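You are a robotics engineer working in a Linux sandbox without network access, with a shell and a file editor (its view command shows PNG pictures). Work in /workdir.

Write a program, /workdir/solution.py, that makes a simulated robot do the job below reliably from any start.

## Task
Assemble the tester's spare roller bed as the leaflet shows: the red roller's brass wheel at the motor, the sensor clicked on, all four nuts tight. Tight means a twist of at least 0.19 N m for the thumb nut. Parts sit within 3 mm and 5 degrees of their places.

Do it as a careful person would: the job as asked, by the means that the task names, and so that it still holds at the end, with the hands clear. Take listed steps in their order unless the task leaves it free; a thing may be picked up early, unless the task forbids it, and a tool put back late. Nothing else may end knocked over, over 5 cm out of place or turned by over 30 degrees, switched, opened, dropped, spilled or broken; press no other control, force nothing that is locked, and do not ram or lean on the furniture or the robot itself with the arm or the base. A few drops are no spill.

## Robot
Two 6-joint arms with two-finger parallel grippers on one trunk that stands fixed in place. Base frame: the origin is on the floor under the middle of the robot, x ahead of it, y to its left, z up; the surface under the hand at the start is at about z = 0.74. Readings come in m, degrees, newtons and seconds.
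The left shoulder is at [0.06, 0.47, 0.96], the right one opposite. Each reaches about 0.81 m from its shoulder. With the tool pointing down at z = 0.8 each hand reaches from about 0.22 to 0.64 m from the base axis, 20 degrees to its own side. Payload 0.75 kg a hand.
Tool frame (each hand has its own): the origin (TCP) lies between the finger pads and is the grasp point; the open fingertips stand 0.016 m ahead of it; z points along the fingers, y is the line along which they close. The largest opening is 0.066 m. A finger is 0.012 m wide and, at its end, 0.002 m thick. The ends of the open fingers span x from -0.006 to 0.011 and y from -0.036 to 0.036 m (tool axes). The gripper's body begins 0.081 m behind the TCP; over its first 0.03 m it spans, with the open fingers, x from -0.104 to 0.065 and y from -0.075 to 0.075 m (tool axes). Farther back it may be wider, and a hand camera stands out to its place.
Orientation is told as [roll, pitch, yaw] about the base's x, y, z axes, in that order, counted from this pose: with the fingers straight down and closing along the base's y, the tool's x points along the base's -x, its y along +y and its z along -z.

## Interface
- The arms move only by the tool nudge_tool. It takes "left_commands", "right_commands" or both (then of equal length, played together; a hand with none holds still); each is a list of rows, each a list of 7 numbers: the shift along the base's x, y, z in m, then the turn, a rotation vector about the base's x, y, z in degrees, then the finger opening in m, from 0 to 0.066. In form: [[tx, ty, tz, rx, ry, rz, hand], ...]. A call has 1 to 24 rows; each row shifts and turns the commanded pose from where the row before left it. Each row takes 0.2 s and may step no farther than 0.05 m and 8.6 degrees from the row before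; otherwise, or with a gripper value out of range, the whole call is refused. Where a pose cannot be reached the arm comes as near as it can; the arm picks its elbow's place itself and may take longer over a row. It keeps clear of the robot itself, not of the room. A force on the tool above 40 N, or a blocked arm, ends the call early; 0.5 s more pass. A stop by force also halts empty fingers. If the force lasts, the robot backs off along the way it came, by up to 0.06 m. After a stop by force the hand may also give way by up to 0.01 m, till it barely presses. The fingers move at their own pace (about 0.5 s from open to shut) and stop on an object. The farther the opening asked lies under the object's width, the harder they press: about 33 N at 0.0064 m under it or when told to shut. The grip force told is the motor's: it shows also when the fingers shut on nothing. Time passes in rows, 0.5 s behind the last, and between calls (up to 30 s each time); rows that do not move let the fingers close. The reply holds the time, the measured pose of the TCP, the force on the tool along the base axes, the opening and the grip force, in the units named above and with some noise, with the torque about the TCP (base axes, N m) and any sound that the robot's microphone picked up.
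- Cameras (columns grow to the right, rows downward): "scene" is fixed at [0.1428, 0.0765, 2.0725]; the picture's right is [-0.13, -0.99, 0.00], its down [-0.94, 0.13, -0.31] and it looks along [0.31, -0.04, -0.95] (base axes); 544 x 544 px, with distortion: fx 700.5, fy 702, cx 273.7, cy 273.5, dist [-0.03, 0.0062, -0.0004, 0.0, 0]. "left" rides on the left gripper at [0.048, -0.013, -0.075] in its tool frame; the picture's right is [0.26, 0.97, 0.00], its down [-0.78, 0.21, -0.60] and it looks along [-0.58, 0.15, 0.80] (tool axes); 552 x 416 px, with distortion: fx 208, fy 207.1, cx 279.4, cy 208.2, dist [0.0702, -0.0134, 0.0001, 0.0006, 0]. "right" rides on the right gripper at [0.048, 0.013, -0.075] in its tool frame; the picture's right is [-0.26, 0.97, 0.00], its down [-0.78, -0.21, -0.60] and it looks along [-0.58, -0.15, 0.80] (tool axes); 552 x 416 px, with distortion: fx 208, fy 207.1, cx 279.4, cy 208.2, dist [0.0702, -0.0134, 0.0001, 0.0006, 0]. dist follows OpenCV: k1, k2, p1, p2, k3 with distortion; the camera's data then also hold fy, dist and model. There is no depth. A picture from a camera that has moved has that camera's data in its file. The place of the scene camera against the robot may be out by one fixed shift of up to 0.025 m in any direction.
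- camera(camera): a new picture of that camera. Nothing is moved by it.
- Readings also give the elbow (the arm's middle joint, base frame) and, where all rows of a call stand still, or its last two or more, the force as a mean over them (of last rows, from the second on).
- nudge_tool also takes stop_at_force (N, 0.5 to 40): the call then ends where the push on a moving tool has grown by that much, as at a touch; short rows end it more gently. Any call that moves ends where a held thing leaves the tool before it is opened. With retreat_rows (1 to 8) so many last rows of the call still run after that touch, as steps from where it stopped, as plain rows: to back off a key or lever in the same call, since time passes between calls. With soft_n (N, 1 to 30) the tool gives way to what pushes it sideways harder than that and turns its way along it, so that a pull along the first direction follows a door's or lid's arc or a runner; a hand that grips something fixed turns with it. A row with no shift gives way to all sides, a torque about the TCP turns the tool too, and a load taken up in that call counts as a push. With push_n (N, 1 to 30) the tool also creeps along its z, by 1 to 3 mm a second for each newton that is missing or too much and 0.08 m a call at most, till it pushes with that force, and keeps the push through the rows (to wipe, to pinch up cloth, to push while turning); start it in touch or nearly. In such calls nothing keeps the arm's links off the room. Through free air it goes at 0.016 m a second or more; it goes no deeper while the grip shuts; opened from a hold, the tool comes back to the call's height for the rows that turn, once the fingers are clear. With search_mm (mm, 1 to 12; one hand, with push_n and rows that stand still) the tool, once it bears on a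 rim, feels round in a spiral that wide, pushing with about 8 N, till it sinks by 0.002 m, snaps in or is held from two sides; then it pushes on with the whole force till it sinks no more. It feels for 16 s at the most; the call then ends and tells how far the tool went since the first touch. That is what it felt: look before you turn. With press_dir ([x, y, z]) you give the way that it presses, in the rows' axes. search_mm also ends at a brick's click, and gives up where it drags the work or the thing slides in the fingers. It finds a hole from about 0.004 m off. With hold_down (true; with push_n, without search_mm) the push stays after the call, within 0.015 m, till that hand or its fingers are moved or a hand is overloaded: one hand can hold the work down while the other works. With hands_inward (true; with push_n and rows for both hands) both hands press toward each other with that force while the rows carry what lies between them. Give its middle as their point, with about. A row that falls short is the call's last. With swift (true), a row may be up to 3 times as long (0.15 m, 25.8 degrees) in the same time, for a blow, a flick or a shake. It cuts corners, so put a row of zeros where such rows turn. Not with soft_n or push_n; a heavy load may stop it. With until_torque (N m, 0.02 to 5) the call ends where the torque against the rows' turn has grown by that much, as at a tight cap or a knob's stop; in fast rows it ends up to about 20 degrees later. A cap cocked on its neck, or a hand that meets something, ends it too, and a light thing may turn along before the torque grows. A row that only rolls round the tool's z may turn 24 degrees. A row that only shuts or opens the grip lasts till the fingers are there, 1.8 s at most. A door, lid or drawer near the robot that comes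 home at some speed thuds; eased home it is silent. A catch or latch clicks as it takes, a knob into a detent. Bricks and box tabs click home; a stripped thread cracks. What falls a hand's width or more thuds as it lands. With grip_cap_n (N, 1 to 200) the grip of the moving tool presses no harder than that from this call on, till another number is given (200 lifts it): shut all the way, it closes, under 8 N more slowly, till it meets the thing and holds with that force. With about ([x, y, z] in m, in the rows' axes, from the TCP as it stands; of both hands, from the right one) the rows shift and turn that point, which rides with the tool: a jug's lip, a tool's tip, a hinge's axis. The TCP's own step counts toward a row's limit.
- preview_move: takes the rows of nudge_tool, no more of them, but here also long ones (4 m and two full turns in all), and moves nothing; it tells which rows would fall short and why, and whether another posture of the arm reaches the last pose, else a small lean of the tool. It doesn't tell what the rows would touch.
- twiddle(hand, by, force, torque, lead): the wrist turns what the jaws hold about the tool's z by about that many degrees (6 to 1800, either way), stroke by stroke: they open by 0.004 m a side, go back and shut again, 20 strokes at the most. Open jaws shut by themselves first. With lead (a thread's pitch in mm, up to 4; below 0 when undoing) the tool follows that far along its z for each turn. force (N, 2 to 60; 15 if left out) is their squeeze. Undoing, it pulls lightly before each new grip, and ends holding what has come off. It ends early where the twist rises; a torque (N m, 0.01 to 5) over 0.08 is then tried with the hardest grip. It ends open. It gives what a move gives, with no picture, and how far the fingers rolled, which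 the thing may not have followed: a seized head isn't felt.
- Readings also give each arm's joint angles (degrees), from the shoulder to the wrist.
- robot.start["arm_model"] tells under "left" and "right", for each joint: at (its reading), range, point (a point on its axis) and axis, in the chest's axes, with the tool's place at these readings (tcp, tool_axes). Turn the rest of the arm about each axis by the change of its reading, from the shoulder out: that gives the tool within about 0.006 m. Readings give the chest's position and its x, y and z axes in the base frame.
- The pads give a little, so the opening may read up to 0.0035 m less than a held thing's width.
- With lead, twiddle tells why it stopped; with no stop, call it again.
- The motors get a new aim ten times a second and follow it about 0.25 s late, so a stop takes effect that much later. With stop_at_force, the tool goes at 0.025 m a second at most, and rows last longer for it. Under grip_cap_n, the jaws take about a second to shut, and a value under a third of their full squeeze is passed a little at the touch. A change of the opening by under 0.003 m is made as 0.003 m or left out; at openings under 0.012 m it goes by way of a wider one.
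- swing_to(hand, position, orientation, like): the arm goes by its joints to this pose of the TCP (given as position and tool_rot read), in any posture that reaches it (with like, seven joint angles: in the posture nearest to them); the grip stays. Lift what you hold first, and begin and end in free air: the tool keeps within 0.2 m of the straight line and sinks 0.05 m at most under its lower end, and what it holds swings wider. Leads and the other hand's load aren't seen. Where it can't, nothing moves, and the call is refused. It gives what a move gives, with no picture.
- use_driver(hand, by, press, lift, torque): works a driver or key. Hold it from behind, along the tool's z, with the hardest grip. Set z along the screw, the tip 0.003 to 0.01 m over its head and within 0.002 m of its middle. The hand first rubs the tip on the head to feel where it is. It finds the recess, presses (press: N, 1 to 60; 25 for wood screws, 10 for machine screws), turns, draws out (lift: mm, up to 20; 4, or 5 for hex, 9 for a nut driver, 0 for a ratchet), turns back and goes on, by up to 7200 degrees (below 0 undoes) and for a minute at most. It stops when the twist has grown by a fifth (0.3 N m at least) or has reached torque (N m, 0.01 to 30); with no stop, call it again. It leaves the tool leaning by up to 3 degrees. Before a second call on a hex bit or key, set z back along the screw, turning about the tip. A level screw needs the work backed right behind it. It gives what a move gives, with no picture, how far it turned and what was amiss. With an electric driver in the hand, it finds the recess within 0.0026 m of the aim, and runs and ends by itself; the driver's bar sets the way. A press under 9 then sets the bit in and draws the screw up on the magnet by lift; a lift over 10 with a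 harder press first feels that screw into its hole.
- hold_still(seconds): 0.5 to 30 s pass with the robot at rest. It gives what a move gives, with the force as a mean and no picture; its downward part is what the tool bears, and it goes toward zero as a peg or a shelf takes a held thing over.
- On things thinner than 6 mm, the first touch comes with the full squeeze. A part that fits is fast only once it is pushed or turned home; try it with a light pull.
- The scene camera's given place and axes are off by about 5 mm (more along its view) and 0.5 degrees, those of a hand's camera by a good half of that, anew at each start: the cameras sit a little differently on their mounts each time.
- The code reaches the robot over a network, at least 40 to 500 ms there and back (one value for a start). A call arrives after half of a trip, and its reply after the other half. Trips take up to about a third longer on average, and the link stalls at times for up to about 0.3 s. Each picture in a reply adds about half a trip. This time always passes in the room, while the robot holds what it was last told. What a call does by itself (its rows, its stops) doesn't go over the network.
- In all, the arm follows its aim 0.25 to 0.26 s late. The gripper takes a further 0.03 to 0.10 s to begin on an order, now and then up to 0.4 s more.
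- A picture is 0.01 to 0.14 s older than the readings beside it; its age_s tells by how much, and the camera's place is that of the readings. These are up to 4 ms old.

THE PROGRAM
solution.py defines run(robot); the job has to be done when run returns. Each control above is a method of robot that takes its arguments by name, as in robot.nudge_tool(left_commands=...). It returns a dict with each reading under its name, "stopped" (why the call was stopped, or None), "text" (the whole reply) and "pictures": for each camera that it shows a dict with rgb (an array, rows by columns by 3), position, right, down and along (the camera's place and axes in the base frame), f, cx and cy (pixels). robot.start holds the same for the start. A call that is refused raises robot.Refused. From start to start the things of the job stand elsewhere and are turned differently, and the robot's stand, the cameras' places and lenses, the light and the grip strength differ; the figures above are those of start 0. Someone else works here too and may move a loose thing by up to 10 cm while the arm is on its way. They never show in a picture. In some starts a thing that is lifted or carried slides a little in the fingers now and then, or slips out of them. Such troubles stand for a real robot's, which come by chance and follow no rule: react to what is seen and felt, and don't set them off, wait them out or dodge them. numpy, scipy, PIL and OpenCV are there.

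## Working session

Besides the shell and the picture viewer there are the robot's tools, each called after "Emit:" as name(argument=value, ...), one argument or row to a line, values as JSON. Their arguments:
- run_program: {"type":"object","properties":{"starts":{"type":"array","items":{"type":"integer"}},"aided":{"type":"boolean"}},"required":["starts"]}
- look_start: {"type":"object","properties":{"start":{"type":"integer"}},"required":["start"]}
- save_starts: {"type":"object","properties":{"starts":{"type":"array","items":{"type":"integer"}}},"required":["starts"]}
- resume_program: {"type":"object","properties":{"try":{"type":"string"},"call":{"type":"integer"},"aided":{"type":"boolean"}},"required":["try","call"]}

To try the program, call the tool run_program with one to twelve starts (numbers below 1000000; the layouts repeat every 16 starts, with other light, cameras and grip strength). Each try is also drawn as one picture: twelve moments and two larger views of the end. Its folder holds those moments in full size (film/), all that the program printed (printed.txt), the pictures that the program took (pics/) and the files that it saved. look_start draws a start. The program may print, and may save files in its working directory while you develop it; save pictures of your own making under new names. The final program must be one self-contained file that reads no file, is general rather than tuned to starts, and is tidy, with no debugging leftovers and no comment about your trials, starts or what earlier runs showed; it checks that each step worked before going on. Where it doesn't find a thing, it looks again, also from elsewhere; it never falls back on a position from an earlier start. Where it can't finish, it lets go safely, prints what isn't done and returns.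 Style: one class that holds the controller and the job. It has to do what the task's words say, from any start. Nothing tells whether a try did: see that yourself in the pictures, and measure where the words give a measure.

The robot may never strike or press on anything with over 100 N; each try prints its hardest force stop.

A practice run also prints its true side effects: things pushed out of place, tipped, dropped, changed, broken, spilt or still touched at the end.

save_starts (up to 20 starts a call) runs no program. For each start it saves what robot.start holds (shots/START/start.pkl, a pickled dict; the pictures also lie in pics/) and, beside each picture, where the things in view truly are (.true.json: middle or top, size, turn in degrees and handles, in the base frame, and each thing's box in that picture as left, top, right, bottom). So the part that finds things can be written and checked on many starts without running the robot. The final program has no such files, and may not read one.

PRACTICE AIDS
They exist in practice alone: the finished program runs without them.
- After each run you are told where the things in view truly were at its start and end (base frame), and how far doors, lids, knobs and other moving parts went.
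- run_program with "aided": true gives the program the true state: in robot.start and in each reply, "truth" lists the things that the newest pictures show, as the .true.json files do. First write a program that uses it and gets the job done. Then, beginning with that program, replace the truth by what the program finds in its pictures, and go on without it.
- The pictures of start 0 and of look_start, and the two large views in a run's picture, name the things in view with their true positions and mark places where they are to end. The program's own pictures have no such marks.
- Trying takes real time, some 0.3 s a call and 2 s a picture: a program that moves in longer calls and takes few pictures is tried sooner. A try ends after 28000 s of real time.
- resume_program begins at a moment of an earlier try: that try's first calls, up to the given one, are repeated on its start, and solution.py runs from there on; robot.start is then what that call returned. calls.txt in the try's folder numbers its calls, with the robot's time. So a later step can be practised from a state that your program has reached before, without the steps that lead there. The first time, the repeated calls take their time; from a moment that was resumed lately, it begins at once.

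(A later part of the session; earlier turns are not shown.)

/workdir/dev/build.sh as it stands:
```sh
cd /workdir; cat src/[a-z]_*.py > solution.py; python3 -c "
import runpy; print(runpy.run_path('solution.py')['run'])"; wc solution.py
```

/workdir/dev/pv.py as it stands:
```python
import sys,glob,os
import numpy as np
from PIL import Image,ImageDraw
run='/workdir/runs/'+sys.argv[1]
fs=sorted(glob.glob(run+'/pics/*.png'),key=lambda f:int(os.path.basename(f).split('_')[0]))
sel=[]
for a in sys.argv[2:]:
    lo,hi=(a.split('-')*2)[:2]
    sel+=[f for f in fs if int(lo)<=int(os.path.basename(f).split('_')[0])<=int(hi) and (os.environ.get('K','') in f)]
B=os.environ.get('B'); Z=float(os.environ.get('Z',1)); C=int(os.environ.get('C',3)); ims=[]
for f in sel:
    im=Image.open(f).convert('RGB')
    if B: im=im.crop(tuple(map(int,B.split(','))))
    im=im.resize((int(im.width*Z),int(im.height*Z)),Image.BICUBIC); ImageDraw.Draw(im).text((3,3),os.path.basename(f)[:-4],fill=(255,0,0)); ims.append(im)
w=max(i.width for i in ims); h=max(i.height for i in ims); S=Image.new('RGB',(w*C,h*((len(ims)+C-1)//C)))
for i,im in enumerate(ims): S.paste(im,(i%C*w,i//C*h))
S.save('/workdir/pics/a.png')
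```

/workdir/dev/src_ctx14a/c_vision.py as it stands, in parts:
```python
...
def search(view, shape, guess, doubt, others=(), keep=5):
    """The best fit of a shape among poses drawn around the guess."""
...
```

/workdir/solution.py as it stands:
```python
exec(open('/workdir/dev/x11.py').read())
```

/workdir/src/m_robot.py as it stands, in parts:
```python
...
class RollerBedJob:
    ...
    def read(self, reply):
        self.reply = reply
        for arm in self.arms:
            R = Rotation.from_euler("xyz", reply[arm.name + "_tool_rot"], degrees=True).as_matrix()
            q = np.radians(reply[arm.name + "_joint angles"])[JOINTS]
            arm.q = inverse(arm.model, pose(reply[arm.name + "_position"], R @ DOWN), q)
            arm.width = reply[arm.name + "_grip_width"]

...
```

Emit:
run_program(
  starts=[250,252,227,10,26,42,12,28,3,5,14,9],
  aided=true,
)

```text
start 250: the program ran to its end; ended at 640 s after 341 calls; force stops 0; side effects: none; picture: runs/054_start250/film.png
truly, at the start (base frame, m): roller bed frame middle [0.576, -0.051, 0.77], turned 17.0 degrees; drive roller middle [0.546, 0.183, 0.759], turned -93.0 degrees; idle roller middle [0.543, 0.28, 0.759], turned -93.0 degrees; idle roller middle [0.54, 0.232, 0.759], turned -93.0 degrees; idle roller middle [0.535, 0.136, 0.759], turned -93.0 degrees; clamp bar middle [0.577, -0.447, 0.758], turned -88.0 degrees; clamp bar middle [0.67, -0.346, 0.757], turned -72.0 degrees; speed sensor middle [0.375, -0.423, 0.752], turned 63.0 degrees; thumb nut middle [0.515, -0.233, 0.751], turned 90.0 degrees; thumb nut middle [0.493, -0.285, 0.751], turned 90.0 degrees; thumb nut middle [0.436, -0.352, 0.747], turned -28.0 degrees; thumb nut middle [0.471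, -0.412, 0.751], turned 68.0 degrees; clamp tray middle [0.56, -0.335, 0.746], turned -90.0 degrees; roller tray middle [0.539, 0.207, 0.748], turned -93.0 degrees
truly, at the end (base frame, m): roller bed frame middle [0.35, -0.01, 0.77], turned -2.0 degrees; drive roller middle [0.546, 0.183, 0.759], turned -93.0 degrees; idle roller middle [0.543, 0.28, 0.759], turned -93.0 degrees; idle roller middle [0.54, 0.232, 0.759], turned -93.0 degrees; idle roller middle [0.535, 0.136, 0.759], turned -93.0 degrees; clamp bar middle [0.352, 0.033, 0.786], turned 178.0 degrees; clamp bar middle [0.346, -0.09, 0.786], turned -2.0 degrees; speed sensor middle [0.375, -0.423, 0.752], turned 63.0 degrees; thumb nut middle [0.449, 0.03, 0.806], turned 163.0 degrees; thumb nut middle [0.445, -0.092, 0.806], turned 148.0 degrees; thumb nut middle [0.249, -0.086, 0.806], turned 53.0 degrees; thumb nut middle [0.253, 0.035, 0.806], turned 167.0 degrees; yellow plug middle [0.245, 0.677, 0.746], turned 0.0 degrees; red plug middle [0.345, 0.682, 0.746], turned 0.0 degrees; playmat middle [0.536, 0.462, 0.76], its own corners [[0.465, 0.556, 0.745], [0.483, 0.378, 0.746], [0.608, 0.367, 0.778], [0.596, 0.556, 0.745]], 29% lying open; mat tray middle [0.535, 0.465, 0.757], turned -90.0 degrees
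The roller bed is assembled.

start 252: the program ran to its end; ended at 584 s after 316 calls; force stops 0; side effects: none; picture: runs/054_start252/film.png
truly, at the start (base frame, m): roller bed frame middle [0.537, 0.038, 0.77], turned 10.0 degrees; drive roller middle [0.561, 0.272, 0.759], turned -93.0 degrees; idle roller middle [0.559, 0.368, 0.759], turned -93.0 degrees; idle roller middle [0.556, 0.321, 0.759], turned -93.0 degrees; idle roller middle [0.551, 0.225, 0.759], turned -93.0 degrees; clamp bar middle [0.517, -0.296, 0.758], turned -75.0 degrees; clamp bar middle [0.633, -0.231, 0.746], turned 87.0 degrees; speed sensor middle [0.307, -0.311, 0.752], turned 171.0 degrees; thumb nut middle [0.465, -0.133, 0.751], turned 90.0 degrees; thumb nut middle [0.443, -0.185, 0.751], turned 90.0 degrees; thumb nut middle [0.309, -0.236, 0.747], turned 48.0 degrees; thumb nut middle [0.362, -0.24, 0.747], turned 172.0 degrees; clamp tray middle [0.51, -0.235, 0.746], turned -90.0 degrees; roller tray middle [0.555, 0.296, 0.748], turned -93.0 degrees
truly, at the end (base frame, m): roller bed frame middle [0.369, 0.011, 0.77], turned 0.0 degrees; drive roller middle [0.561, 0.272, 0.759], turned -93.0 degrees; idle roller middle [0.559, 0.368, 0.759], turned -93.0 degrees; idle roller middle [0.556, 0.321, 0.759], turned -93.0 degrees; idle roller middle [0.551, 0.225, 0.759], turned -93.0 degrees; clamp bar middle [0.369, 0.054, 0.786], turned 180.0 degrees; clamp bar middle [0.368, -0.068, 0.786], turned 0.0 degrees; speed sensor middle [0.307, -0.311, 0.752], turned 171.0 degrees; thumb nut middle [0.467, 0.053, 0.806], turned 100.0 degrees; thumb nut middle [0.466, -0.069, 0.806], turned 143.0 degrees; thumb nut middle [0.27, -0.068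, 0.806], turned 113.0 degrees; thumb nut middle [0.271, 0.054, 0.806], turned -101.0 degrees; playmat middle [0.486, 0.562, 0.76], its own corners [[0.415, 0.656, 0.745], [0.433, 0.478, 0.746], [0.558, 0.467, 0.778], [0.546, 0.656, 0.745]], 29% lying open; mat tray middle [0.485, 0.565, 0.757], turned -90.0 degrees; red plug middle [0.295, 0.782, 0.746], turned 0.0 degrees; roller tray middle [0.555, 0.296, 0.748], turned -93.0 degrees
The roller bed is assembled.

start 227: the program ran to its end; ended at 600 s after 305 calls; force stops 0; side effects: none; picture: runs/054_start227/film.png
truly, at the start (base frame, m): roller bed frame middle [0.502, 0.001, 0.77], turned -78.0 degrees; drive roller middle [0.564, 0.252, 0.759], turned -96.0 degrees; idle roller middle [0.567, 0.349, 0.759], turned -96.0 degrees; idle roller middle [0.562, 0.301, 0.759], turned -96.0 degrees; idle roller middle [0.551, 0.206, 0.759], turned -96.0 degrees; clamp bar middle [0.58, -0.285, 0.758], turned -90.0 degrees; clamp bar middle [0.659, -0.161, 0.758], turned -98.0 degrees; speed sensor middle [0.505, -0.385, 0.756], turned -90.0 degrees; thumb nut middle [0.515, -0.183, 0.751], turned 90.0 degrees; thumb nut middle [0.493, -0.235, 0.751], turned 90.0 degrees; thumb nut middle [0.335, -0.296, 0.747], turned -155.0 degrees; thumb nut middle [0.437, -0.327, 0.747], turned 3.0 degrees; clamp tray middle [0.56, -0.285, 0.746], turned -90.0 degrees
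truly, at the end (base frame, m): roller bed frame middle [0.353, -0.004, 0.77], turned -90.0 degrees; drive roller middle [0.564, 0.252, 0.759], turned -96.0 degrees; idle roller middle [0.567, 0.349, 0.759], turned -96.0 degrees; idle roller middle [0.562, 0.301, 0.759], turned -96.0 degrees; idle roller middle [0.551, 0.206, 0.759], turned -96.0 degrees; clamp bar middle [0.396, -0.004, 0.786], turned -90.0 degrees; clamp bar middle [0.273, -0.005, 0.786], turned 90.0 degrees; speed sensor middle [0.505, -0.385, 0.756], turned -90.0 degrees; thumb nut middle [0.396, -0.102, 0.806], turned 149.0 degrees; thumb nut middle [0.274, -0.103, 0.806], turned 159.0 degrees; thumb nut middle [0.273, 0.093, 0.806], turned -16.0 degrees; thumb nut middle [0.395, 0.094, 0.806], turned 128.0 degrees; playmat middle [0.536, 0.512, 0.76], its own corners [[0.465, 0.606, 0.745], [0.483, 0.428, 0.746], [0.608, 0.417, 0.778], [0.596, 0.606, 0.745]], 29% lying open; mat tray middle [0.535, 0.515, 0.757], turned -90.0 degrees; yellow plug middle [0.245, 0.727, 0.746], turned 0.0 degrees; red plug middle [0.345, 0.732, 0.746], turned 0.0 degrees
The roller bed is assembled.

start 10: the program ran to its end; ended at 1042 s after 502 calls; force stops 0; side effects: none; picture: runs/054_start10/film.png
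truly, at the start (base frame, m): roller bed frame middle [0.576, -0.051, 0.77], turned 17.0 degrees; drive roller middle [0.546, 0.183, 0.759], turned -93.0 degrees; idle roller middle [0.543, 0.28, 0.759], turned -93.0 degrees; idle roller middle [0.54, 0.232, 0.759], turned -93.0 degrees; idle roller middle [0.535, 0.136, 0.759], turned -93.0 degrees; clamp bar middle [0.577, -0.447, 0.758], turned -88.0 degrees; clamp bar middle [0.67, -0.346, 0.757], turned -72.0 degrees; speed sensor middle [0.375, -0.423, 0.752], turned 63.0 degrees; thumb nut middle [0.515, -0.233, 0.751], turned 90.0 degrees; thumb nut middle [0.493, -0.285, 0.751], turned 90.0 degrees; thumb nut middle [0.436, -0.352, 0.747], turned -28.0 degrees; thumb nut middle [0.471, -0.412, 0.751], turned 68.0 degrees; clamp tray middle [0.56, -0.335, 0.746], turned -90.0 degrees; roller tray middle [0.539, 0.207, 0.748], turned -93.0 degrees
truly, at the end (base frame, m): roller bed frame middle [0.351, -0.016, 0.77], turned -2.0 degrees; drive roller middle [0.546, 0.183, 0.759], turned -93.0 degrees; idle roller middle [0.543, 0.28, 0.759], turned -93.0 degrees; idle roller middle [0.54, 0.232, 0.759], turned -93.0 degrees; idle roller middle [0.535, 0.136, 0.759], turned -93.0 degrees; clamp bar middle [0.354, 0.028, 0.786], turned -2.0 degrees; clamp bar middle [0.348, -0.096, 0.786], turned 178.0 degrees; speed sensor middle [0.375, -0.423, 0.752], turned 63.0 degrees; thumb nut middle [0.451, 0.024, 0.806], turned -177.0 degrees; thumb nut middle [0.255, 0.03, 0.806], turned 170.0 degrees; thumb nut middle [0.447, -0.098, 0.806], turned 9.0 degrees; thumb nut middle [0.251, -0.092, 0.806], turned 163.0 degrees; yellow plug middle [0.245, 0.677, 0.746], turned 0.0 degrees; red plug middle [0.345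, 0.682, 0.746], turned 0.0 degrees; playmat middle [0.536, 0.462, 0.76], its own corners [[0.465, 0.556, 0.745], [0.483, 0.378, 0.746], [0.608, 0.367, 0.778], [0.596, 0.556, 0.745]], 29% lying open; mat tray middle [0.535, 0.465, 0.757], turned -90.0 degrees
The roller bed is assembled.

start 26: the program ran to its end; ended at 1073 s after 542 calls; force stops 0; side effects: none; picture: runs/054_start26/film.png
truly, at the start (base frame, m): roller bed frame middle [0.576, -0.051, 0.77], turned 17.0 degrees; drive roller middle [0.546, 0.183, 0.759], turned -93.0 degrees; idle roller middle [0.543, 0.28, 0.759], turned -93.0 degrees; idle roller middle [0.54, 0.232, 0.759], turned -93.0 degrees; idle roller middle [0.535, 0.136, 0.759], turned -93.0 degrees; clamp bar middle [0.577, -0.447, 0.758], turned -88.0 degrees; clamp bar middle [0.67, -0.346, 0.757], turned -72.0 degrees; speed sensor middle [0.375, -0.423, 0.752], turned 63.0 degrees; thumb nut middle [0.515, -0.233, 0.751], turned 90.0 degrees; thumb nut middle [0.493, -0.285, 0.751], turned 90.0 degrees; thumb nut middle [0.436, -0.352, 0.747], turned -28.0 degrees; thumb nut middle [0.471, -0.412, 0.751], turned 68.0 degrees; clamp tray middle [0.56, -0.335, 0.746], turned -90.0 degrees; roller tray middle [0.539, 0.207, 0.748], turned -93.0 degrees
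truly, at the end (base frame, m): roller bed frame middle [0.346, -0.009, 0.77], turned -1.0 degrees; drive roller middle [0.285, 0.348, 0.751], turned -67.0 degrees; idle roller middle [0.543, 0.28, 0.759], turned -93.0 degrees; idle roller middle [0.54, 0.232, 0.759], turned -93.0 degrees; idle roller middle [0.535, 0.136, 0.759], turned -93.0 degrees; clamp bar middle [0.347, 0.034, 0.786], turned 179.0 degrees; clamp bar middle [0.343, -0.089, 0.786], turned -1.0 degrees; speed sensor middle [0.375, -0.423, 0.752], turned 63.0 degrees; thumb nut middle [0.445, 0.031, 0.806], turned 75.0 degrees; thumb nut middle [0.246, -0.086, 0.806], turned 176.0 degrees; thumb nut middle [0.442, -0.091, 0.806], turned 54.0 degrees; thumb nut middle [0.249, 0.036, 0.806], turned 170.0 degrees; yellow plug middle [0.245, 0.677, 0.746], turned 0.0 degrees; red plug middle [0.345, 0.682, 0.746], turned 0.0 degrees; playmat middle [0.536, 0.462, 0.76], its own corners [[0.465, 0.556, 0.745], [0.483, 0.378, 0.746], [0.608, 0.367, 0.778], [0.596, 0.556, 0.745]], 29% lying open; mat tray middle [0.535, 0.465, 0.757], turned -90.0 degrees
The roller bed is assembled.

start 42: the program ran to its end; ended at 2919 s after 1130 calls; force stops 0; side effects: none; picture: runs/054_start42/film.png
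truly, at the start (base frame, m): roller bed frame middle [0.576, -0.051, 0.77], turned 17.0 degrees; drive roller middle [0.546, 0.184, 0.759], turned -93.0 degrees; idle roller middle [0.542, 0.28, 0.759], turned -93.0 degrees; idle roller middle [0.54, 0.232, 0.759], turned -93.0 degrees; idle roller middle [0.535, 0.136, 0.759], turned -93.0 degrees; clamp bar middle [0.577, -0.447, 0.758], turned -88.0 degrees; clamp bar middle [0.67, -0.345, 0.757], turned -72.0 degrees; speed sensor middle [0.375, -0.423, 0.752], turned 63.0 degrees; thumb nut middle [0.515, -0.233, 0.751], turned 90.0 degrees; thumb nut middle [0.493, -0.285, 0.751], turned 90.0 degrees; thumb nut middle [0.436, -0.352, 0.747], turned -28.0 degrees; thumb nut middle [0.471, -0.412, 0.751], turned 68.0 degrees; clamp tray middle [0.56, -0.335, 0.746], turned -90.0 degrees; roller tray middle [0.539, 0.207, 0.748], turned -93.0 degrees
truly, at the end (base frame, m): roller bed frame middle [0.354, -0.016, 0.77], turned -1.0 degrees; drive roller middle [0.556, 0.179, 0.759], turned -93.0 degrees; idle roller middle [0.553, 0.275, 0.759], turned -93.0 degrees; idle roller middle [0.551, 0.227, 0.759], turned -93.0 degrees; idle roller middle [0.546, 0.132, 0.759], turned -93.0 degrees; clamp bar middle [0.356, 0.028, 0.786], turned -1.0 degrees; clamp bar middle [0.351, -0.096, 0.786], turned 178.0 degrees; speed sensor middle [0.375, -0.423, 0.752], turned 63.0 degrees; thumb nut middle [0.45, -0.098, 0.806], turned 143.0 degrees; thumb nut middle [0.254, -0.093, 0.806], turned 164.0 degrees; thumb nut middle [0.395, -0.184, 0.747], turned -127.0 degrees; thumb nut middle [0.257, 0.029, 0.806], turned 97.0 degrees; playmat middle [0.536, 0.462, 0.76], its own corners [[0.465, 0.556, 0.745],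 [0.482, 0.379, 0.746], [0.608, 0.367, 0.778], [0.596, 0.556, 0.745]], 29% lying open; mat tray middle [0.535, 0.465, 0.757], turned -90.0 degrees; clamp tray middle [0.56, -0.335, 0.746], turned -90.0 degrees
Stopped: the fingers don't get down to the thumb nut. Not done: thumb nut

start 12: the program ran to its end; ended at 749 s after 352 calls; force stops 0; side effects: none; picture: runs/054_start12/film.png
truly, at the start (base frame, m): roller bed frame middle [0.537, 0.038, 0.77], turned 10.0 degrees; drive roller middle [0.561, 0.272, 0.759], turned -93.0 degrees; idle roller middle [0.559, 0.369, 0.759], turned -93.0 degrees; idle roller middle [0.556, 0.321, 0.759], turned -93.0 degrees; idle roller middle [0.551, 0.225, 0.759], turned -93.0 degrees; clamp bar middle [0.517, -0.296, 0.758], turned -75.0 degrees; clamp bar middle [0.633, -0.231, 0.746], turned 87.0 degrees; speed sensor middle [0.307, -0.311, 0.752], turned 171.0 degrees; thumb nut middle [0.465, -0.133, 0.751], turned 90.0 degrees; thumb nut middle [0.443, -0.185, 0.751], turned 90.0 degrees; thumb nut middle [0.309, -0.235, 0.747], turned 48.0 degrees; thumb nut middle [0.362, -0.24, 0.747], turned 172.0 degrees; roller tray middle [0.555, 0.296, 0.748], turned -93.0 degrees; clamp tray middle [0.51, -0.235, 0.746], turned -90.0 degrees
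truly, at the end (base frame, m): roller bed frame middle [0.359, 0.008, 0.77], turned -1.0 degrees; drive roller middle [0.561, 0.272, 0.759], turned -93.0 degrees; idle roller middle [0.559, 0.369, 0.759], turned -93.0 degrees; idle roller middle [0.556, 0.321, 0.759], turned -93.0 degrees; idle roller middle [0.551, 0.225, 0.759], turned -93.0 degrees; clamp bar middle [0.359, 0.051, 0.786], turned 179.0 degrees; clamp bar middle [0.357, -0.072, 0.786], turned -1.0 degrees; speed sensor middle [0.307, -0.311, 0.752], turned 171.0 degrees; thumb nut middle [0.458, 0.049, 0.806], turned 120.0 degrees; thumb nut middle [0.456, -0.073, 0.806], turned 148.0 degrees; thumb nut middle [0.26, -0.07, 0.806], turned 116.0 degrees; thumb nut middle [0.262, 0.052, 0.806], turned -143.0 degrees; playmat middle [0.486, 0.562, 0.76], its own corners [[0.415, 0.656, 0.745], [0.432, 0.479, 0.746], [0.558, 0.467, 0.778], [0.546, 0.656, 0.745]], 29% lying open; mat tray middle [0.485, 0.565, 0.757], turned -90.0 degrees; red plug middle [0.295, 0.783, 0.746], turned 0.0 degrees; roller tray middle [0.555, 0.296, 0.748], turned -93.0 degrees
The roller bed is assembled.

start 28: the program ran to its end; ended at 813 s after 403 calls; force stops 1, the hardest at 40 N; side effects: none; picture: runs/054_start28/film.png
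truly, at the start (base frame, m): roller bed frame middle [0.537, 0.038, 0.77], turned 10.0 degrees; drive roller middle [0.561, 0.272, 0.759], turned -93.0 degrees; idle roller middle [0.559, 0.368, 0.759], turned -93.0 degrees; idle roller middle [0.556, 0.321, 0.759], turned -93.0 degrees; idle roller middle [0.551, 0.225, 0.759], turned -93.0 degrees; clamp bar middle [0.517, -0.296, 0.758], turned -75.0 degrees; clamp bar middle [0.633, -0.231, 0.746], turned 87.0 degrees; speed sensor middle [0.307, -0.311, 0.752], turned 171.0 degrees; thumb nut middle [0.465, -0.133, 0.751], turned 90.0 degrees; thumb nut middle [0.443, -0.185, 0.751], turned 90.0 degrees; thumb nut middle [0.309, -0.236, 0.747], turned 48.0 degrees; thumb nut middle [0.362, -0.24, 0.747], turned 172.0 degrees; clamp tray middle [0.51, -0.235, 0.746], turned -90.0 degrees; roller tray middle [0.555, 0.296, 0.748], turned -93.0 degrees; roller bed leaflet middle [0.795, 0.124, 0.873], turned -91.0 degrees
truly, at the end (base frame, m): roller bed frame middle [0.36, 0.007, 0.77], turned -2.0 degrees; drive roller middle [0.561, 0.272, 0.759], turned -93.0 degrees; idle roller middle [0.559, 0.368, 0.759], turned -93.0 degrees; idle roller middle [0.556, 0.321, 0.759], turned -93.0 degrees; idle roller middle [0.551, 0.225, 0.759], turned -93.0 degrees; clamp bar middle [0.361, 0.05, 0.786], turned 178.0 degrees; clamp bar middle [0.356, -0.074, 0.786], turned -2.0 degrees; speed sensor middle [0.307, -0.311, 0.752], turned 171.0 degrees; thumb nut middle [0.459, 0.046, 0.806], turned 165.0 degrees; thumb nut middle [0.455, -0.076, 0.806], turned -169.0 degrees; thumb nut middle [0.263, 0.052, 0.806], turned 119.0 degrees; thumb nut middle [0.259, -0.07, 0.806], turned -114.0 degrees; playmat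 middle [0.486, 0.562, 0.76], its own corners [[0.415, 0.656, 0.745], [0.433, 0.478, 0.746], [0.558, 0.467, 0.778], [0.546, 0.656, 0.745]], 29% lying open; mat tray middle [0.485, 0.565, 0.757], turned -90.0 degrees; red plug middle [0.295, 0.782, 0.746], turned 0.0 degrees; roller tray middle [0.555, 0.296, 0.748], turned -93.0 degrees
The roller bed is assembled.

start 3: the program ran to its end; ended at 616 s after 318 calls; force stops 0; side effects: none; picture: runs/054_start3/film.png
truly, at the start (base frame, m): roller bed frame middle [0.502, 0.001, 0.77], turned -78.0 degrees; drive roller middle [0.564, 0.252, 0.759], turned -96.0 degrees; idle roller middle [0.567, 0.349, 0.759], turned -96.0 degrees; idle roller middle [0.562, 0.301, 0.759], turned -96.0 degrees; idle roller middle [0.551, 0.206, 0.759], turned -96.0 degrees; clamp bar middle [0.58, -0.285, 0.758], turned -90.0 degrees; clamp bar middle [0.659, -0.161, 0.758], turned -98.0 degrees; speed sensor middle [0.505, -0.385, 0.756], turned -90.0 degrees; thumb nut middle [0.515, -0.183, 0.751], turned 90.0 degrees; thumb nut middle [0.493, -0.235, 0.751], turned 90.0 degrees; thumb nut middle [0.335, -0.296, 0.747], turned -155.0 degrees; thumb nut middle [0.437, -0.327, 0.747], turned 3.0 degrees; roller tray middle [0.559, 0.276, 0.748], turned -96.0 degrees; playmat middle [0.536, 0.512, 0.76], its own corners [[0.465, 0.606, 0.745], [0.483, 0.428, 0.746], [0.608, 0.417, 0.778], [0.596, 0.606, 0.745]], 29% lying open; clamp tray middle [0.56, -0.285, 0.746], turned -90.0 degrees; mat tray middle [0.535, 0.515, 0.757], turned -90.0 degrees
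truly, at the end (base frame, m): roller bed frame middle [0.353, -0.005, 0.77], turned -91.0 degrees; drive roller middle [0.564, 0.252, 0.759], turned -96.0 degrees; idle roller middle [0.567, 0.349, 0.759], turned -96.0 degrees; idle roller middle [0.562, 0.301, 0.759], turned -96.0 degrees; idle roller middle [0.551, 0.206, 0.759], turned -96.0 degrees; clamp bar middle [0.396, -0.005, 0.786], turned -91.0 degrees; clamp bar middle [0.274, -0.004, 0.786], turned 90.0 degrees; speed sensor middle [0.505, -0.385, 0.756], turned -90.0 degrees; thumb nut middle [0.394, -0.104, 0.806], turned 149.0 degrees; thumb nut middle [0.272, -0.103, 0.806], turned 160.0 degrees; thumb nut middle [0.274, 0.093, 0.806], turned -42.0 degrees; thumb nut middle [0.396, 0.092, 0.806], turned 124.0 degrees; playmat middle [0.536, 0.512, 0.76], its own corners [[0.465, 0.606, 0.745], [0.483, 0.428, 0.746], [0.608, 0.417, 0.778], [0.596, 0.606, 0.745]], 29% lying open; mat tray middle [0.535, 0.515, 0.757], turned -90.0 degrees; yellow plug middle [0.245, 0.727, 0.746], turned 0.0 degrees; red plug middle [0.345, 0.732, 0.746], turned 0.0 degrees
The roller bed is assembled.

start 5: the program ran to its end; ended at 638 s after 327 calls; force stops 0; side effects: none; picture: runs/054_start5/film.png
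truly, at the start (base frame, m): roller bed frame middle [0.417, 0.027, 0.77], turned 178.0 degrees; drive roller middle [0.554, 0.239, 0.759], turned -89.0 degrees; idle roller middle [0.545, 0.334, 0.759], turned -89.0 degrees; idle roller middle [0.546, 0.286, 0.759], turned -89.0 degrees; idle roller middle [0.547, 0.19, 0.759], turned -89.0 degrees; clamp bar middle [0.524, -0.264, 0.758], turned 97.0 degrees; clamp bar middle [0.58, -0.285, 0.758], turned -90.0 degrees; speed sensor middle [0.455, -0.385, 0.756], turned -90.0 degrees; thumb nut middle [0.465, -0.183, 0.751], turned 90.0 degrees; thumb nut middle [0.443, -0.235, 0.751], turned 90.0 degrees; thumb nut middle [0.448, -0.332, 0.751], turned -92.0 degrees; thumb nut middle [0.363, -0.344, 0.747], turned -167.0 degrees; roller tray middle [0.546, 0.261, 0.748], turned -89.0 degrees; clamp tray middle [0.51, -0.285, 0.746], turned -90.0 degrees
truly, at the end (base frame, m): roller bed frame middle [0.365, -0.006, 0.77], turned -176.0 degrees; drive roller middle [0.554, 0.239, 0.759], turned -89.0 degrees; idle roller middle [0.545, 0.334, 0.759], turned -89.0 degrees; idle roller middle [0.546, 0.286, 0.759], turned -89.0 degrees; idle roller middle [0.547, 0.19, 0.759], turned -89.0 degrees; clamp bar middle [0.367, -0.049, 0.786], turned 4.0 degrees; clamp bar middle [0.36, 0.074, 0.786], turned -176.0 degrees; speed sensor middle [0.455, -0.385, 0.756], turned -90.0 degrees; thumb nut middle [0.262, 0.067, 0.806], turned 177.0 degrees; thumb nut middle [0.27, -0.054, 0.806], turned 163.0 degrees; thumb nut middle [0.457, 0.08, 0.806], turned -76.0 degrees; thumb nut middle [0.465, -0.042, 0.806], turned -164.0 degrees; playmat middle [0.486, 0.512, 0.76], its own corners [[0.415, 0.606, 0.745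], [0.432, 0.429, 0.746], [0.558, 0.417, 0.778], [0.546, 0.606, 0.745]], 29% lying open; mat tray middle [0.485, 0.515, 0.757], turned -90.0 degrees; red plug middle [0.295, 0.733, 0.746], turned 0.0 degrees; yellow plug middle [0.195, 0.728, 0.746], turned 0.0 degrees
The roller bed is assembled.

start 14: the program ran to its end; ended at 712 s after 375 calls; force stops 0; side effects: none; picture: runs/054_start14/film.png
truly, at the start (base frame, m): roller bed frame middle [0.459, -0.05, 0.77], turned -7.0 degrees; drive roller middle [0.55, 0.204, 0.759], turned -80.0 degrees; idle roller middle [0.525, 0.297, 0.759], turned -80.0 degrees; idle roller middle [0.534, 0.25, 0.759], turned -80.0 degrees; idle roller middle [0.55, 0.156, 0.759], turned -80.0 degrees; clamp bar middle [0.527, -0.367, 0.758], turned 79.0 degrees; clamp bar middle [0.606, -0.388, 0.758], turned 78.0 degrees; speed sensor middle [0.455, -0.435, 0.756], turned -90.0 degrees; thumb nut middle [0.465, -0.233, 0.751], turned 90.0 degrees; thumb nut middle [0.443, -0.285, 0.751], turned 90.0 degrees; thumb nut middle [0.428, -0.328, 0.751], turned 90.0 degrees; thumb nut middle [0.386, -0.398, 0.747], turned 30.0 degrees; clamp tray middle [0.51, -0.335, 0.746], turned -90.0 degrees
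truly, at the end (base frame, m): roller bed frame middle [0.352, 0.002, 0.77], turned -3.0 degrees; drive roller middle [0.55, 0.204, 0.759], turned -80.0 degrees; idle roller middle [0.525, 0.297, 0.759], turned -80.0 degrees; idle roller middle [0.534, 0.25, 0.759], turned -80.0 degrees; idle roller middle [0.55, 0.156, 0.759], turned -80.0 degrees; clamp bar middle [0.354, 0.045, 0.786], turned -3.0 degrees; clamp bar middle [0.347, -0.079, 0.786], turned 177.0 degrees; speed sensor middle [0.455, -0.435, 0.756], turned -90.0 degrees; thumb nut middle [0.452, 0.039, 0.806], turned 123.0 degrees; thumb nut middle [0.25, -0.073, 0.806], turned -137.0 degrees; thumb nut middle [0.445, -0.083, 0.806], turned 145.0 degrees; thumb nut middle [0.256, 0.049, 0.806], turned 128.0 degrees; playmat middle [0.486, 0.462, 0.76], its own corners [[0.415, 0.556, 0.745], [0.433, 0.378, 0.746], [0.558, 0.367, 0.778], [0.546, 0.556, 0.745]], 29% lying open; mat tray middle [0.485, 0.465, 0.757], turned -90.0 degrees; red plug middle [0.295, 0.682, 0.746], turned 0.0 degrees; yellow plug middle [0.195, 0.677, 0.746], turned 0.0 degrees
The roller bed is assembled.

start 9: the program ran to its end; ended at 673 s after 354 calls; force stops 0; side effects: none; picture: runs/054_start9/film.png
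truly, at the start (base frame, m): roller bed frame middle [0.572, -0.105, 0.77], turned -97.0 degrees; drive roller middle [0.522, 0.129, 0.759], turned -93.0 degrees; idle roller middle [0.518, 0.225, 0.759], turned -93.0 degrees; idle roller middle [0.516, 0.177, 0.759], turned -93.0 degrees; idle roller middle [0.512, 0.081, 0.759], turned -93.0 degrees; clamp bar middle [0.58, -0.385, 0.758], turned -90.0 degrees; clamp bar middle [0.655, -0.367, 0.755], turned 90.0 degrees; speed sensor middle [0.38, -0.456, 0.752], turned 153.0 degrees; thumb nut middle [0.515, -0.283, 0.751], turned 90.0 degrees; thumb nut middle [0.493, -0.335, 0.751], turned 90.0 degrees; thumb nut middle [0.437, -0.359, 0.747], turned -6.0 degrees; thumb nut middle [0.518, -0.485, 0.751], turned 159.0 degrees; roller tray middle [0.515, 0.152, 0.748], turned -93.0 degrees; clamp tray middle [0.56, -0.385, 0.746], turned -90.0 degrees; playmat middle [0.536, 0.412, 0.76], its own corners [[0.465, 0.506, 0.745], [0.482, 0.329, 0.746], [0.608, 0.317, 0.778], [0.596, 0.506, 0.745]], 29% lying open
truly, at the end (base frame, m): roller bed frame middle [0.344, -0.078, 0.77], turned -90.0 degrees; drive roller middle [0.244, 0.385, 0.751], turned -94.0 degrees; idle roller middle [0.518, 0.225, 0.759], turned -92.0 degrees; idle roller middle [0.516, 0.177, 0.759], turned -92.0 degrees; idle roller middle [0.512, 0.081, 0.759], turned -92.0 degrees; clamp bar middle [0.387, -0.078, 0.786], turned -90.0 degrees; clamp bar middle [0.264, -0.079, 0.786], turned 90.0 degrees; speed sensor middle [0.38, -0.456, 0.752], turned 153.0 degrees; thumb nut middle [0.265, 0.02, 0.806], turned -172.0 degrees; thumb nut middle [0.387, 0.02, 0.806], turned 173.0 degrees; thumb nut middle [0.387, -0.176, 0.806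], turned 43.0 degrees; thumb nut middle [0.265, -0.176, 0.806], turned -117.0 degrees; yellow plug middle [0.245, 0.628, 0.746], turned 0.0 degrees; red plug middle [0.345, 0.633, 0.746], turned 0.0 degrees; playmat middle [0.536, 0.412, 0.76], its own corners [[0.465, 0.506, 0.745], [0.482, 0.329, 0.746], [0.608, 0.317, 0.778], [0.596, 0.506, 0.745]], 29% lying open; mat tray middle [0.535, 0.415, 0.757], turned -90.0 degrees
The roller bed is assembled.
```

```bash
cd /workdir; sh dev/build.sh; for s in 250 252 227 10 26 42 12 28 3 5 14 9; do echo "== $s: $(grep RISE runs/054_start$s/log.txt | awk '{printf "%s(%s %s) ",$3,substr($4,1,1),substr($6,3,3)}')"; grep -E "SETBACK|STOPPED" runs/054_start$s/log.txt | cut -c1-110 | awk '{$2="";$3=""; print}' | tr '\n' ';' | fold -w 220; echo; done
```

```text
<function run at 0x7fc1c5b35940>
 1852 10840 88229 solution.py
== 250: 1.0(r 429) 4.3(r 539) 1.7(r 541) 0.3(r 544) 0.1(r 579) 
43   in row 4 (left hand): the arm was blocked; the commanded pose is now the measured one ['per;
== 252: 1.1(r 461) 0.0(r 545) 0.3(r 549) 1.5(r 593) 

== 227: 0.2(r 577) 0.5(r 573) 1.2(r 423) 0.5(r 493) 

== 10: 0.3(r 428) 9.3(r 544) 0.7(r 545) 0.6(r 533) 1.0(r 575) 
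151   aim_at : the frame isn't where it was seen;267   aim_at : the frame isn't where it was seen;293   aim_at : the frame isn't where it was seen;309   accept : the thumb nut isn't where it was seen;340   accept : the t
humb nut isn't where it was seen;428   aim_at : the frame isn't where it was seen;
== 26: 1.1(r 432) 0.9(r 546) 0.5(r 535) 4.7(r 582) 0.5(r 579) 
46   in row 4 (left hand): the arm was blocked; the commanded pose is now the measured one ['per;218   accept : the thumb nut isn't where it was seen;270   accept : the thumb nut isn't where it was seen;288   aim_at : th
e frame isn't where it was seen;326   accept : the thumb nut isn't where it was seen;353   accept : the thumb nut isn't where it was seen;407   accept : the thumb nut isn't where it was seen;416   accept : the thumb nut 
isn't where it was seen;445   aim_at : the frame isn't where it was seen;
== 42: 0.8(r 425) 0.5(r 539) 0.3(r 538) 5.2(r 576) 1.8(r 586) 
78   aim_at : the frame isn't where it was seen;185   aim_at : the frame isn't where it was seen;207   accept : the thumb nut isn't where it was seen;228   aim_at : the frame isn't where it was seen;278   aim_at : the fr
ame isn't where it was seen;306   aim_at : the frame isn't where it was seen;331   pick : the fingers don't get down to the thumb nut;410   accept : the thumb nut isn't where it was seen;469   accept : the thumb nut isn'
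t where it was seen;596   aim_at : the frame isn't where it was seen;632   aim_at : the frame isn't where it was seen;669   aim_at : the frame isn't where it was seen;727   aim_at : the frame isn't where it was seen;763 
  aim_at : the frame isn't where it was seen;799   aim_at : the frame isn't where it was seen;856   aim_at : the frame isn't where it was seen;918   take_nut : the nut doesn't show on its stud;931   take_nut : the nut do
esn't show on its stud;973   pick : the fingers don't get down to the thumb nut;1051   aim_at : the frame isn't where it was seen;1074   accept : the thumb nut isn't where it was seen;1126   pick : the fingers don't get 
down to the thumb nut;
== 12: 0.6(r 452) 0.3(r 568) 0.5(r 539) 0.3(r 577) 
238   aim_at : the frame isn't where it was seen;
== 28: 0.9(r 455) 0.5(r 570) 8.8(r 566) 0.2(r 560) 0.8(r 575) 
58   in row 5 (right hand): the force on the tool passed its limit at 40 N (the readings are fro;239   aim_at : the frame isn't where it was seen;254   accept : the thumb nut isn't where it was seen;273   aim_at : the fr
ame isn't where it was seen;
== 3: 0.7(r 577) 0.8(r 579) 0.6(r 424) 0.6(r 495) 

== 5: 3.6(r 582) 0.1(r 586) 1.9(r 567) 0.4(r 547) 0.7(r 456) 
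44   in row 4 (right hand): the held thing left the tool; the commanded pose is now the measured;275   accept : the thumb nut isn't where it was seen;
== 14: 7.6(r 444) 0.2(r 441) 0.3(r 554) 0.2(r 552) 0.1(r 565) 
111   aim_at : the frame isn't where it was seen;135   aim_at : the frame isn't where it was seen;161   aim_at : the frame isn't where it was seen;
== 9: 0.4(r 540) 0.6(r 570) 1.2(r 369) 
325   in row 7 (right hand): the held thing left the tool; the commanded pose is now the measure;327   move : stopped in row 7 (right hand): the held thing left the tool; the commanded pose is now t;
```

```bash
cd /workdir; for s in 10 26 42 12 28 14; do grep -B1 "frame isn't where" runs/054_start$s/log.txt | grep fit | cut -c1-100 | sed "s/^/$s: /"; done; echo; grep -h -B1 "SETBACK in aim_at : the frame isn't where" runs/04[1-6]*/log.txt | grep fit | cut -c1-100 | wc -l;  ls -d runs/04[1-6]* | wc -l
```

```text
10: 151    fit65 frame score 0.40 sup 178 [-0.19 -0.18 -0.54  0.04  0.01 -0.02]
10: 267    fit121 frame score 0.38 sup 160 [-0.34 -0.31 -0.19  0.3  -0.05  0.17]
10: 293    fit137 frame score 0.36 sup 132 [ 0.18  0.27 -0.24 -0.06 -0.03 -0.04]
10: 428    fit225 frame score 0.34 sup 92 [-2.87 -2.12 -0.   -0.23  0.39 -0.34]
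26: 288    fit141 frame score 0.34 sup 135 [ 0.04 -0.38  0.21  0.09 -0.07  0.05]
26: 445    fit294 frame score 0.38 sup 108 [-0.51  0.96  0.54 -0.19 -0.06 -0.02]
42: 78    fit21 frame score 0.41 sup 135 [-5.54 -4.64 -0.53 -0.03  0.19 -0.02]
42: 185    fit87 frame score 0.39 sup 189 [ 0.04  0.14 -0.53 -0.    0.03 -0.01]
42: 228    fit136 frame score 0.40 sup 191 [-1.31 -2.12 -0.87 -0.13  0.06 -0.09]
42: 278    fit161 frame score 0.37 sup 190 [-0.35  0.47  0.03 -0.17 -0.11  0.46]
42: 306    fit187 frame score 0.39 sup 196 [-0.46  0.8  -0.56 -0.22  0.01  0.59]
42: 596    fit361 frame score 0.34 sup 81 [-1.35 -1.06 -0.04 -0.25  0.09 -0.03]
42: 632    fit377 frame score 0.36 sup 92 [-1.14  0.09 -0.14 -0.2  -0.08 -0.  ]
42: 669    fit393 frame score 0.37 sup 96 [-0.63  0.76 -0.01 -0.33 -0.08  0.03]
42: 727    fit418 frame score 0.32 sup 76 [-1.6   1.6   0.64 -0.17  0.08  0.26]
42: 763    fit434 frame score 0.37 sup 91 [-1.47  1.63  0.6  -0.33 -0.06  0.28]
42: 799    fit450 frame score 0.35 sup 89 [-1.34  1.79  0.43 -0.29 -0.07  0.2 ]
42: 856    fit475 frame score 0.36 sup 96 [-1.15  1.32  0.18 -0.16  0.08  0.12]
42: 1051    fit758 frame score 0.38 sup 74 [ 0.39  0.31 -0.48  0.   -0.03  0.07]
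12: 238    fit115 frame score 0.38 sup 143 [-0.58 -1.6  -0.03  0.1  -0.03  0.26]
28: 239    fit123 frame score 0.35 sup 126 [ 0.01 -1.29 -0.01 -0.08 -0.1   0.19]
28: 273    fit160 frame score 0.36 sup 118 [ 0.8  -1.13  0.16 -0.08 -0.03  0.09]
14: 111    fit57 frame score 0.38 sup 286 [ 0.54  0.99 -1.68 -0.24  0.02 -0.05]
14: 135    fit73 frame score 0.40 sup 291 [ 0.96 -2.43 -0.48  0.33  0.01 -0.05]
14: 161    fit91 frame score 0.40 sup 297 [-0.2  -0.23  0.1   0.15  0.01 -0.09]

0
58
```

```bash
cd /workdir; grep -v "  fit[0-9]" runs/054_start42/log.txt | awk '$1>=165 && $1<=420' | cut -c1-190 | head -90
```

```text
165   lower -> True [ 0.45 -0.75 -4.79 -0.13  0.18  0.02] lean 0 roll 0 yaw -1 [-2.1, -2.1, -2.3]
166   lower -> True [ 1.09  1.83 -0.79  0.05 -0.03  0.02] lean 0 roll 0 yaw -1 [2.8, 2.9, -0.5]
167   lower -> True [-0.16  0.27 -3.81 -0.15  0.07  0.1 ] lean 0 roll 0 yaw -1 [-5.1, -4.3, -2.0]
168   looks_seated -> True
173   stays_seated -> True
173 fit_part ==== thumb nut [-98. -61.] t403
176 pick right [ 473.11 -410.39  759.34] tilt 0 lean 0 roll 0 yaw 26
177   sidestep -> 0
181   close_on -> True 0.0252
182   pick -> 0.0252 [-0.25 -0.07 -1.84  0.01  0.1  -0.  ]
185 SETBACK in aim_at : the frame isn't where it was seen
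185 recover  t431
188   free_place -> [ 0.34 -0.18  0.76] lean 0 roll -0 yaw 45
198   find_frame -> [ 0.36 -0.03 -0.02]
201   spot_parts -> scene ssor(379 -419 1.71) rler(543 189 1.55) iler(541 141 1.53) iler(545 237 1.49) iler(549 286 1.48) tnut(498 -281 1.73) tnut(519 -229 1.71) tnut(440 -348 1.59) tnut(588
201 fit_part ==== thumb nut [-98. -61.] t475
204 pick right [ 496.55 -282.82  758.44] tilt 0 lean 0 roll 0 yaw -27
205   sidestep -> 0
207 SETBACK in accept : the thumb nut isn't where it was seen
207 recover  t491
213   find_frame -> [ 0.36 -0.03 -0.02]
216   spot_parts -> scene ssor(379 -419 1.71) rler(543 190 1.54) iler(541 142 1.51) iler(546 238 1.50) iler(549 286 1.50) tnut(519 -229 1.70) tnut(441 -348 1.60) tnut(520 -332 1.57) tnut(588
216 fit_part ==== thumb nut [-98. -61.] t512
219 pick right [ 518.57 -231.68  759.43] tilt 0 lean 0 roll -0 yaw 70
220   sidestep -> 0
224   close_on -> True 0.0231
225   pick -> 0.0231 [-0.   -0.06  1.28 -0.08 -0.08 -0.04]
228 SETBACK in aim_at : the frame isn't where it was seen
228 recover  t538
231   free_place -> [ 0.34 -0.18  0.76] lean 0 roll -0 yaw 60
238 calibrate ====
245   find_frame -> [ 0.36 -0.02 -0.02]
263   find_frame -> [ 0.35 -0.03 -0.02]
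266   spot_parts -> scene ssor(373 -425 1.72) rler(540 186 1.53) iler(537 138 1.51) iler(542 234 1.50) iler(545 283 1.47) tnut(435 -354 1.60) tnut(515 -338 1.60) tnut(584 207 1.23) tnut(578 
266 fit_part ==== thumb nut [-98. -61.] t638
269 pick right [ 434.56 -346.52  754.77] tilt 0 lean 0 roll -0 yaw -25
270   sidestep -> 0
274   close_on -> True 0.0249
275   pick -> 0.0249 [ 0.11  0.42 -0.5   0.24 -0.04  0.21]
278 SETBACK in aim_at : the frame isn't where it was seen
278 recover  t665
281   free_place -> [ 0.4  -0.26  0.76] lean 0 roll 0 yaw 45
291   find_frame -> [ 0.35 -0.03 -0.02]
294   spot_parts -> scene ssor(372 -425 1.71) rler(540 186 1.53) iler(537 138 1.52) iler(542 235 1.50) iler(546 283 1.46) tnut(514 -338 1.60) tnut(584 207 1.23) tnut(585 256 1.22)
294 fit_part ==== thumb nut [-98. -61.] t710
297 pick right [ 513.14 -329.88  759.76] tilt 0 lean 0 roll 0 yaw 10
298   sidestep -> 0
302   close_on -> True 0.0231
303   pick -> 0.0231 [ 0.11  0.06  0.44 -0.09 -0.06  0.3 ]
306 SETBACK in aim_at : the frame isn't where it was seen
306 recover  t739
309   free_place -> [ 0.32 -0.16  0.76] lean 1 roll -0 yaw 60
319   find_frame -> [ 0.35 -0.03 -0.02]
322   spot_parts -> scene ssor(372 -425 1.72) rler(540 186 1.53) iler(537 138 1.51) iler(542 235 1.50) iler(545 283 1.47) tnut(337 -178 1.41) tnut(584 207 1.24) tnut(585 257 1.23)
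322 fit_part ==== thumb nut [-98. -61.] t784
325 pick right [ 356.75 -187.16  757.16] tilt 0 lean 0 roll -0 yaw 18
326   sidestep -> 0
331 SETBACK in pick : the fingers don't get down to the thumb nut
331 recover  t805
334 calibrate ====
341   find_frame -> [ 0.36 -0.02 -0.02]
359   find_frame -> [ 0.36 -0.03 -0.02]
362   spot_parts -> scene ssor(376 -423 1.71) rler(541 189 1.51) iler(539 140 1.53) iler(544 237 1.49) iler(546 286 1.48) tnut(345 -171 1.39) tnut(587 259 1.27) tnut(585 209 1.22)
362 fit_part ==== thumb nut [-98. -61.] t884
365 pick right [ 320.4  -160.13  759.03] tilt 0 lean 0 roll -0 yaw 53
366   sidestep -> 0
372   close_on -> True 0.0237
373   pick -> 0.0237 [ 1.41  0.81  0.61  0.05 -0.08 -0.05]
382   lower -> True [ 0.43 -0.28  1.4   0.06 -0.22  0.02] lean 0 roll 0 yaw 59 [-4.0, -8.3, 2.2]
384   holds_fast -> True
384 RISE 0.8 right stretch 0.425 [4.6, 7.5, -16.7]
387 screw_down ==== t934
395   run_nut -> right False 299 0.0231 0.09
403 NUT ON
403 fit_part ==== thumb nut [-98.  61.] t970
409 pick left [598.13 251.95 754.41] tilt 95 lean 35 roll 0 yaw -3
410 SETBACK in accept : the thumb nut isn't where it was seen
410 recover  t1000
416   find_frame -> [ 0.35 -0.03 -0.02]
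419   spot_parts -> scene ssor(374 -422 1.72) rler(540 188 1.53) iler(538 140 1.54) iler(543 237 1.49) iler(546 285 1.49) tnut(352 -168 1.30) tnut(581 209 1.19)
419 fit_part ==== thumb nut [-98.  61.] t1022
```

```bash
cd /workdir; grep "^201 \|^216 \|^266 " runs/054_start42/log.txt | grep spot_parts | cut -c1-300; ls runs/054_start42/pics | grep scene.png | tr '\n' ' '; B=200,200,480,480 Z=2 C=3 K=scene python3 dev/pv.py 054_start42 199-201 292-294 320-322 360-362; python3 - <<'E'
import glob,re,numpy as np
rows=[]
for f in sorted(glob.glob('/workdir/runs/04[1-6]_*/log.txt')):
    n=-1;kind=''
    L=open(f).read().splitlines(); held=False
    for i,l in enumerate(L):
        m=re.search(r'fit_part ==== (\w+ ?\w*)',l)
        if m: kind=m[1]
        m=re.search(r'fit\d+ frame score (\S+) sup (\d+)',l)
        if m and kind and re.search(r'fit\d+ (?!frame)',L[i-1]) and l.split()[0]==L[i-1].split()[0]: rows.append((kind,float(m[1]),int(m[2])))
for k in sorted({r[0] for r in rows}):
    s=np.array([r[1:] for r in rows if r[0]==k]); print(k,len(s),np.percentile(s[:,0],[0,1,5,25,50]).round(2),np.percentile(s[:,1],[0,1,5,25,50]))
E
```

```text
201   spot_parts -> scene ssor(379 -419 1.71) rler(543 189 1.55) iler(541 141 1.53) iler(545 237 1.49) iler(549 286 1.48) tnut(498 -281 1.73) tnut(519 -229 1.71) tnut(440 -348 1.59) tnut(588 259 1.25)
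216   spot_parts -> scene ssor(379 -419 1.71) rler(543 190 1.54) iler(541 142 1.51) iler(546 238 1.50) iler(549 286 1.50) tnut(519 -229 1.70) tnut(441 -348 1.60) tnut(520 -332 1.57) tnut(588 260 1.22)
266   spot_parts -> scene ssor(373 -425 1.72) rler(540 186 1.53) iler(537 138 1.51) iler(542 234 1.50) iler(545 283 1.47) tnut(435 -354 1.60) tnut(515 -338 1.60) tnut(584 207 1.23) tnut(578 159 1.15)
000_scene.png 010_scene.png 034_scene.png 038_scene.png 082_scene.png 1010_scene.png 1013_scene.png 1029_scene.png 1032_scene.png 1055_scene.png 1078_scene.png 1081_scene.png 1114_scene.png 1117_scene.png 1134_scene.png 1152_scene.png 1155_scene.png 1158_scene.png 116_scene.png 1181_scene.png 119_scene.png 177_scene.png 234_scene.png 237_scene.png 250_scene.png 253_scene.png 284_scene.png 303_scene.png 306_scene.png 332_scene.png 335_scene.png 361_scene.png 364_scene.png 383_scene.png 402_scene.png 405_scene.png 461_scene.png 464_scene.png 523_scene.png 526_scene.png 546_scene.png 569_scene.png 572_scene.png 623_scene.png 659_scene.png 662_scene.png 665_scene.png 695_scene.png 698_scene.png 701_scene.png 736_scene.png 754_scene.png 757_scene.png 760_scene.png 790_scene.png 793_scene.png 796_scene.png 826_scene.png 829_scene.png 832_scene.png 866_scene.png 884_scene.png 887_scene.png 890_scene.png 919_scene.png 922_scene.png 925_scene.png 975_scene.png 978_scene.png 992_scene.png clamp bar 341 [0.47 0.49 0.51 0.56 0.61] [116. 146. 226. 271. 314.]
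idle roller 320 [0.46 0.48 0.51 0.58 0.62] [108.   138.38 155.9  218.   276.5 ]
red roller 106 [0.48 0.5  0.53 0.59 0.63] [150.   150.05 162.5  187.5  234.  ]
sensor  89 [0.55 0.58 0.62 0.66 0.71] [151.   156.28 201.4  227.   273.  ]
thumb nut 294 [0.45 0.45 0.48 0.54 0.59] [106.   113.58 130.65 173.   301.  ]
```

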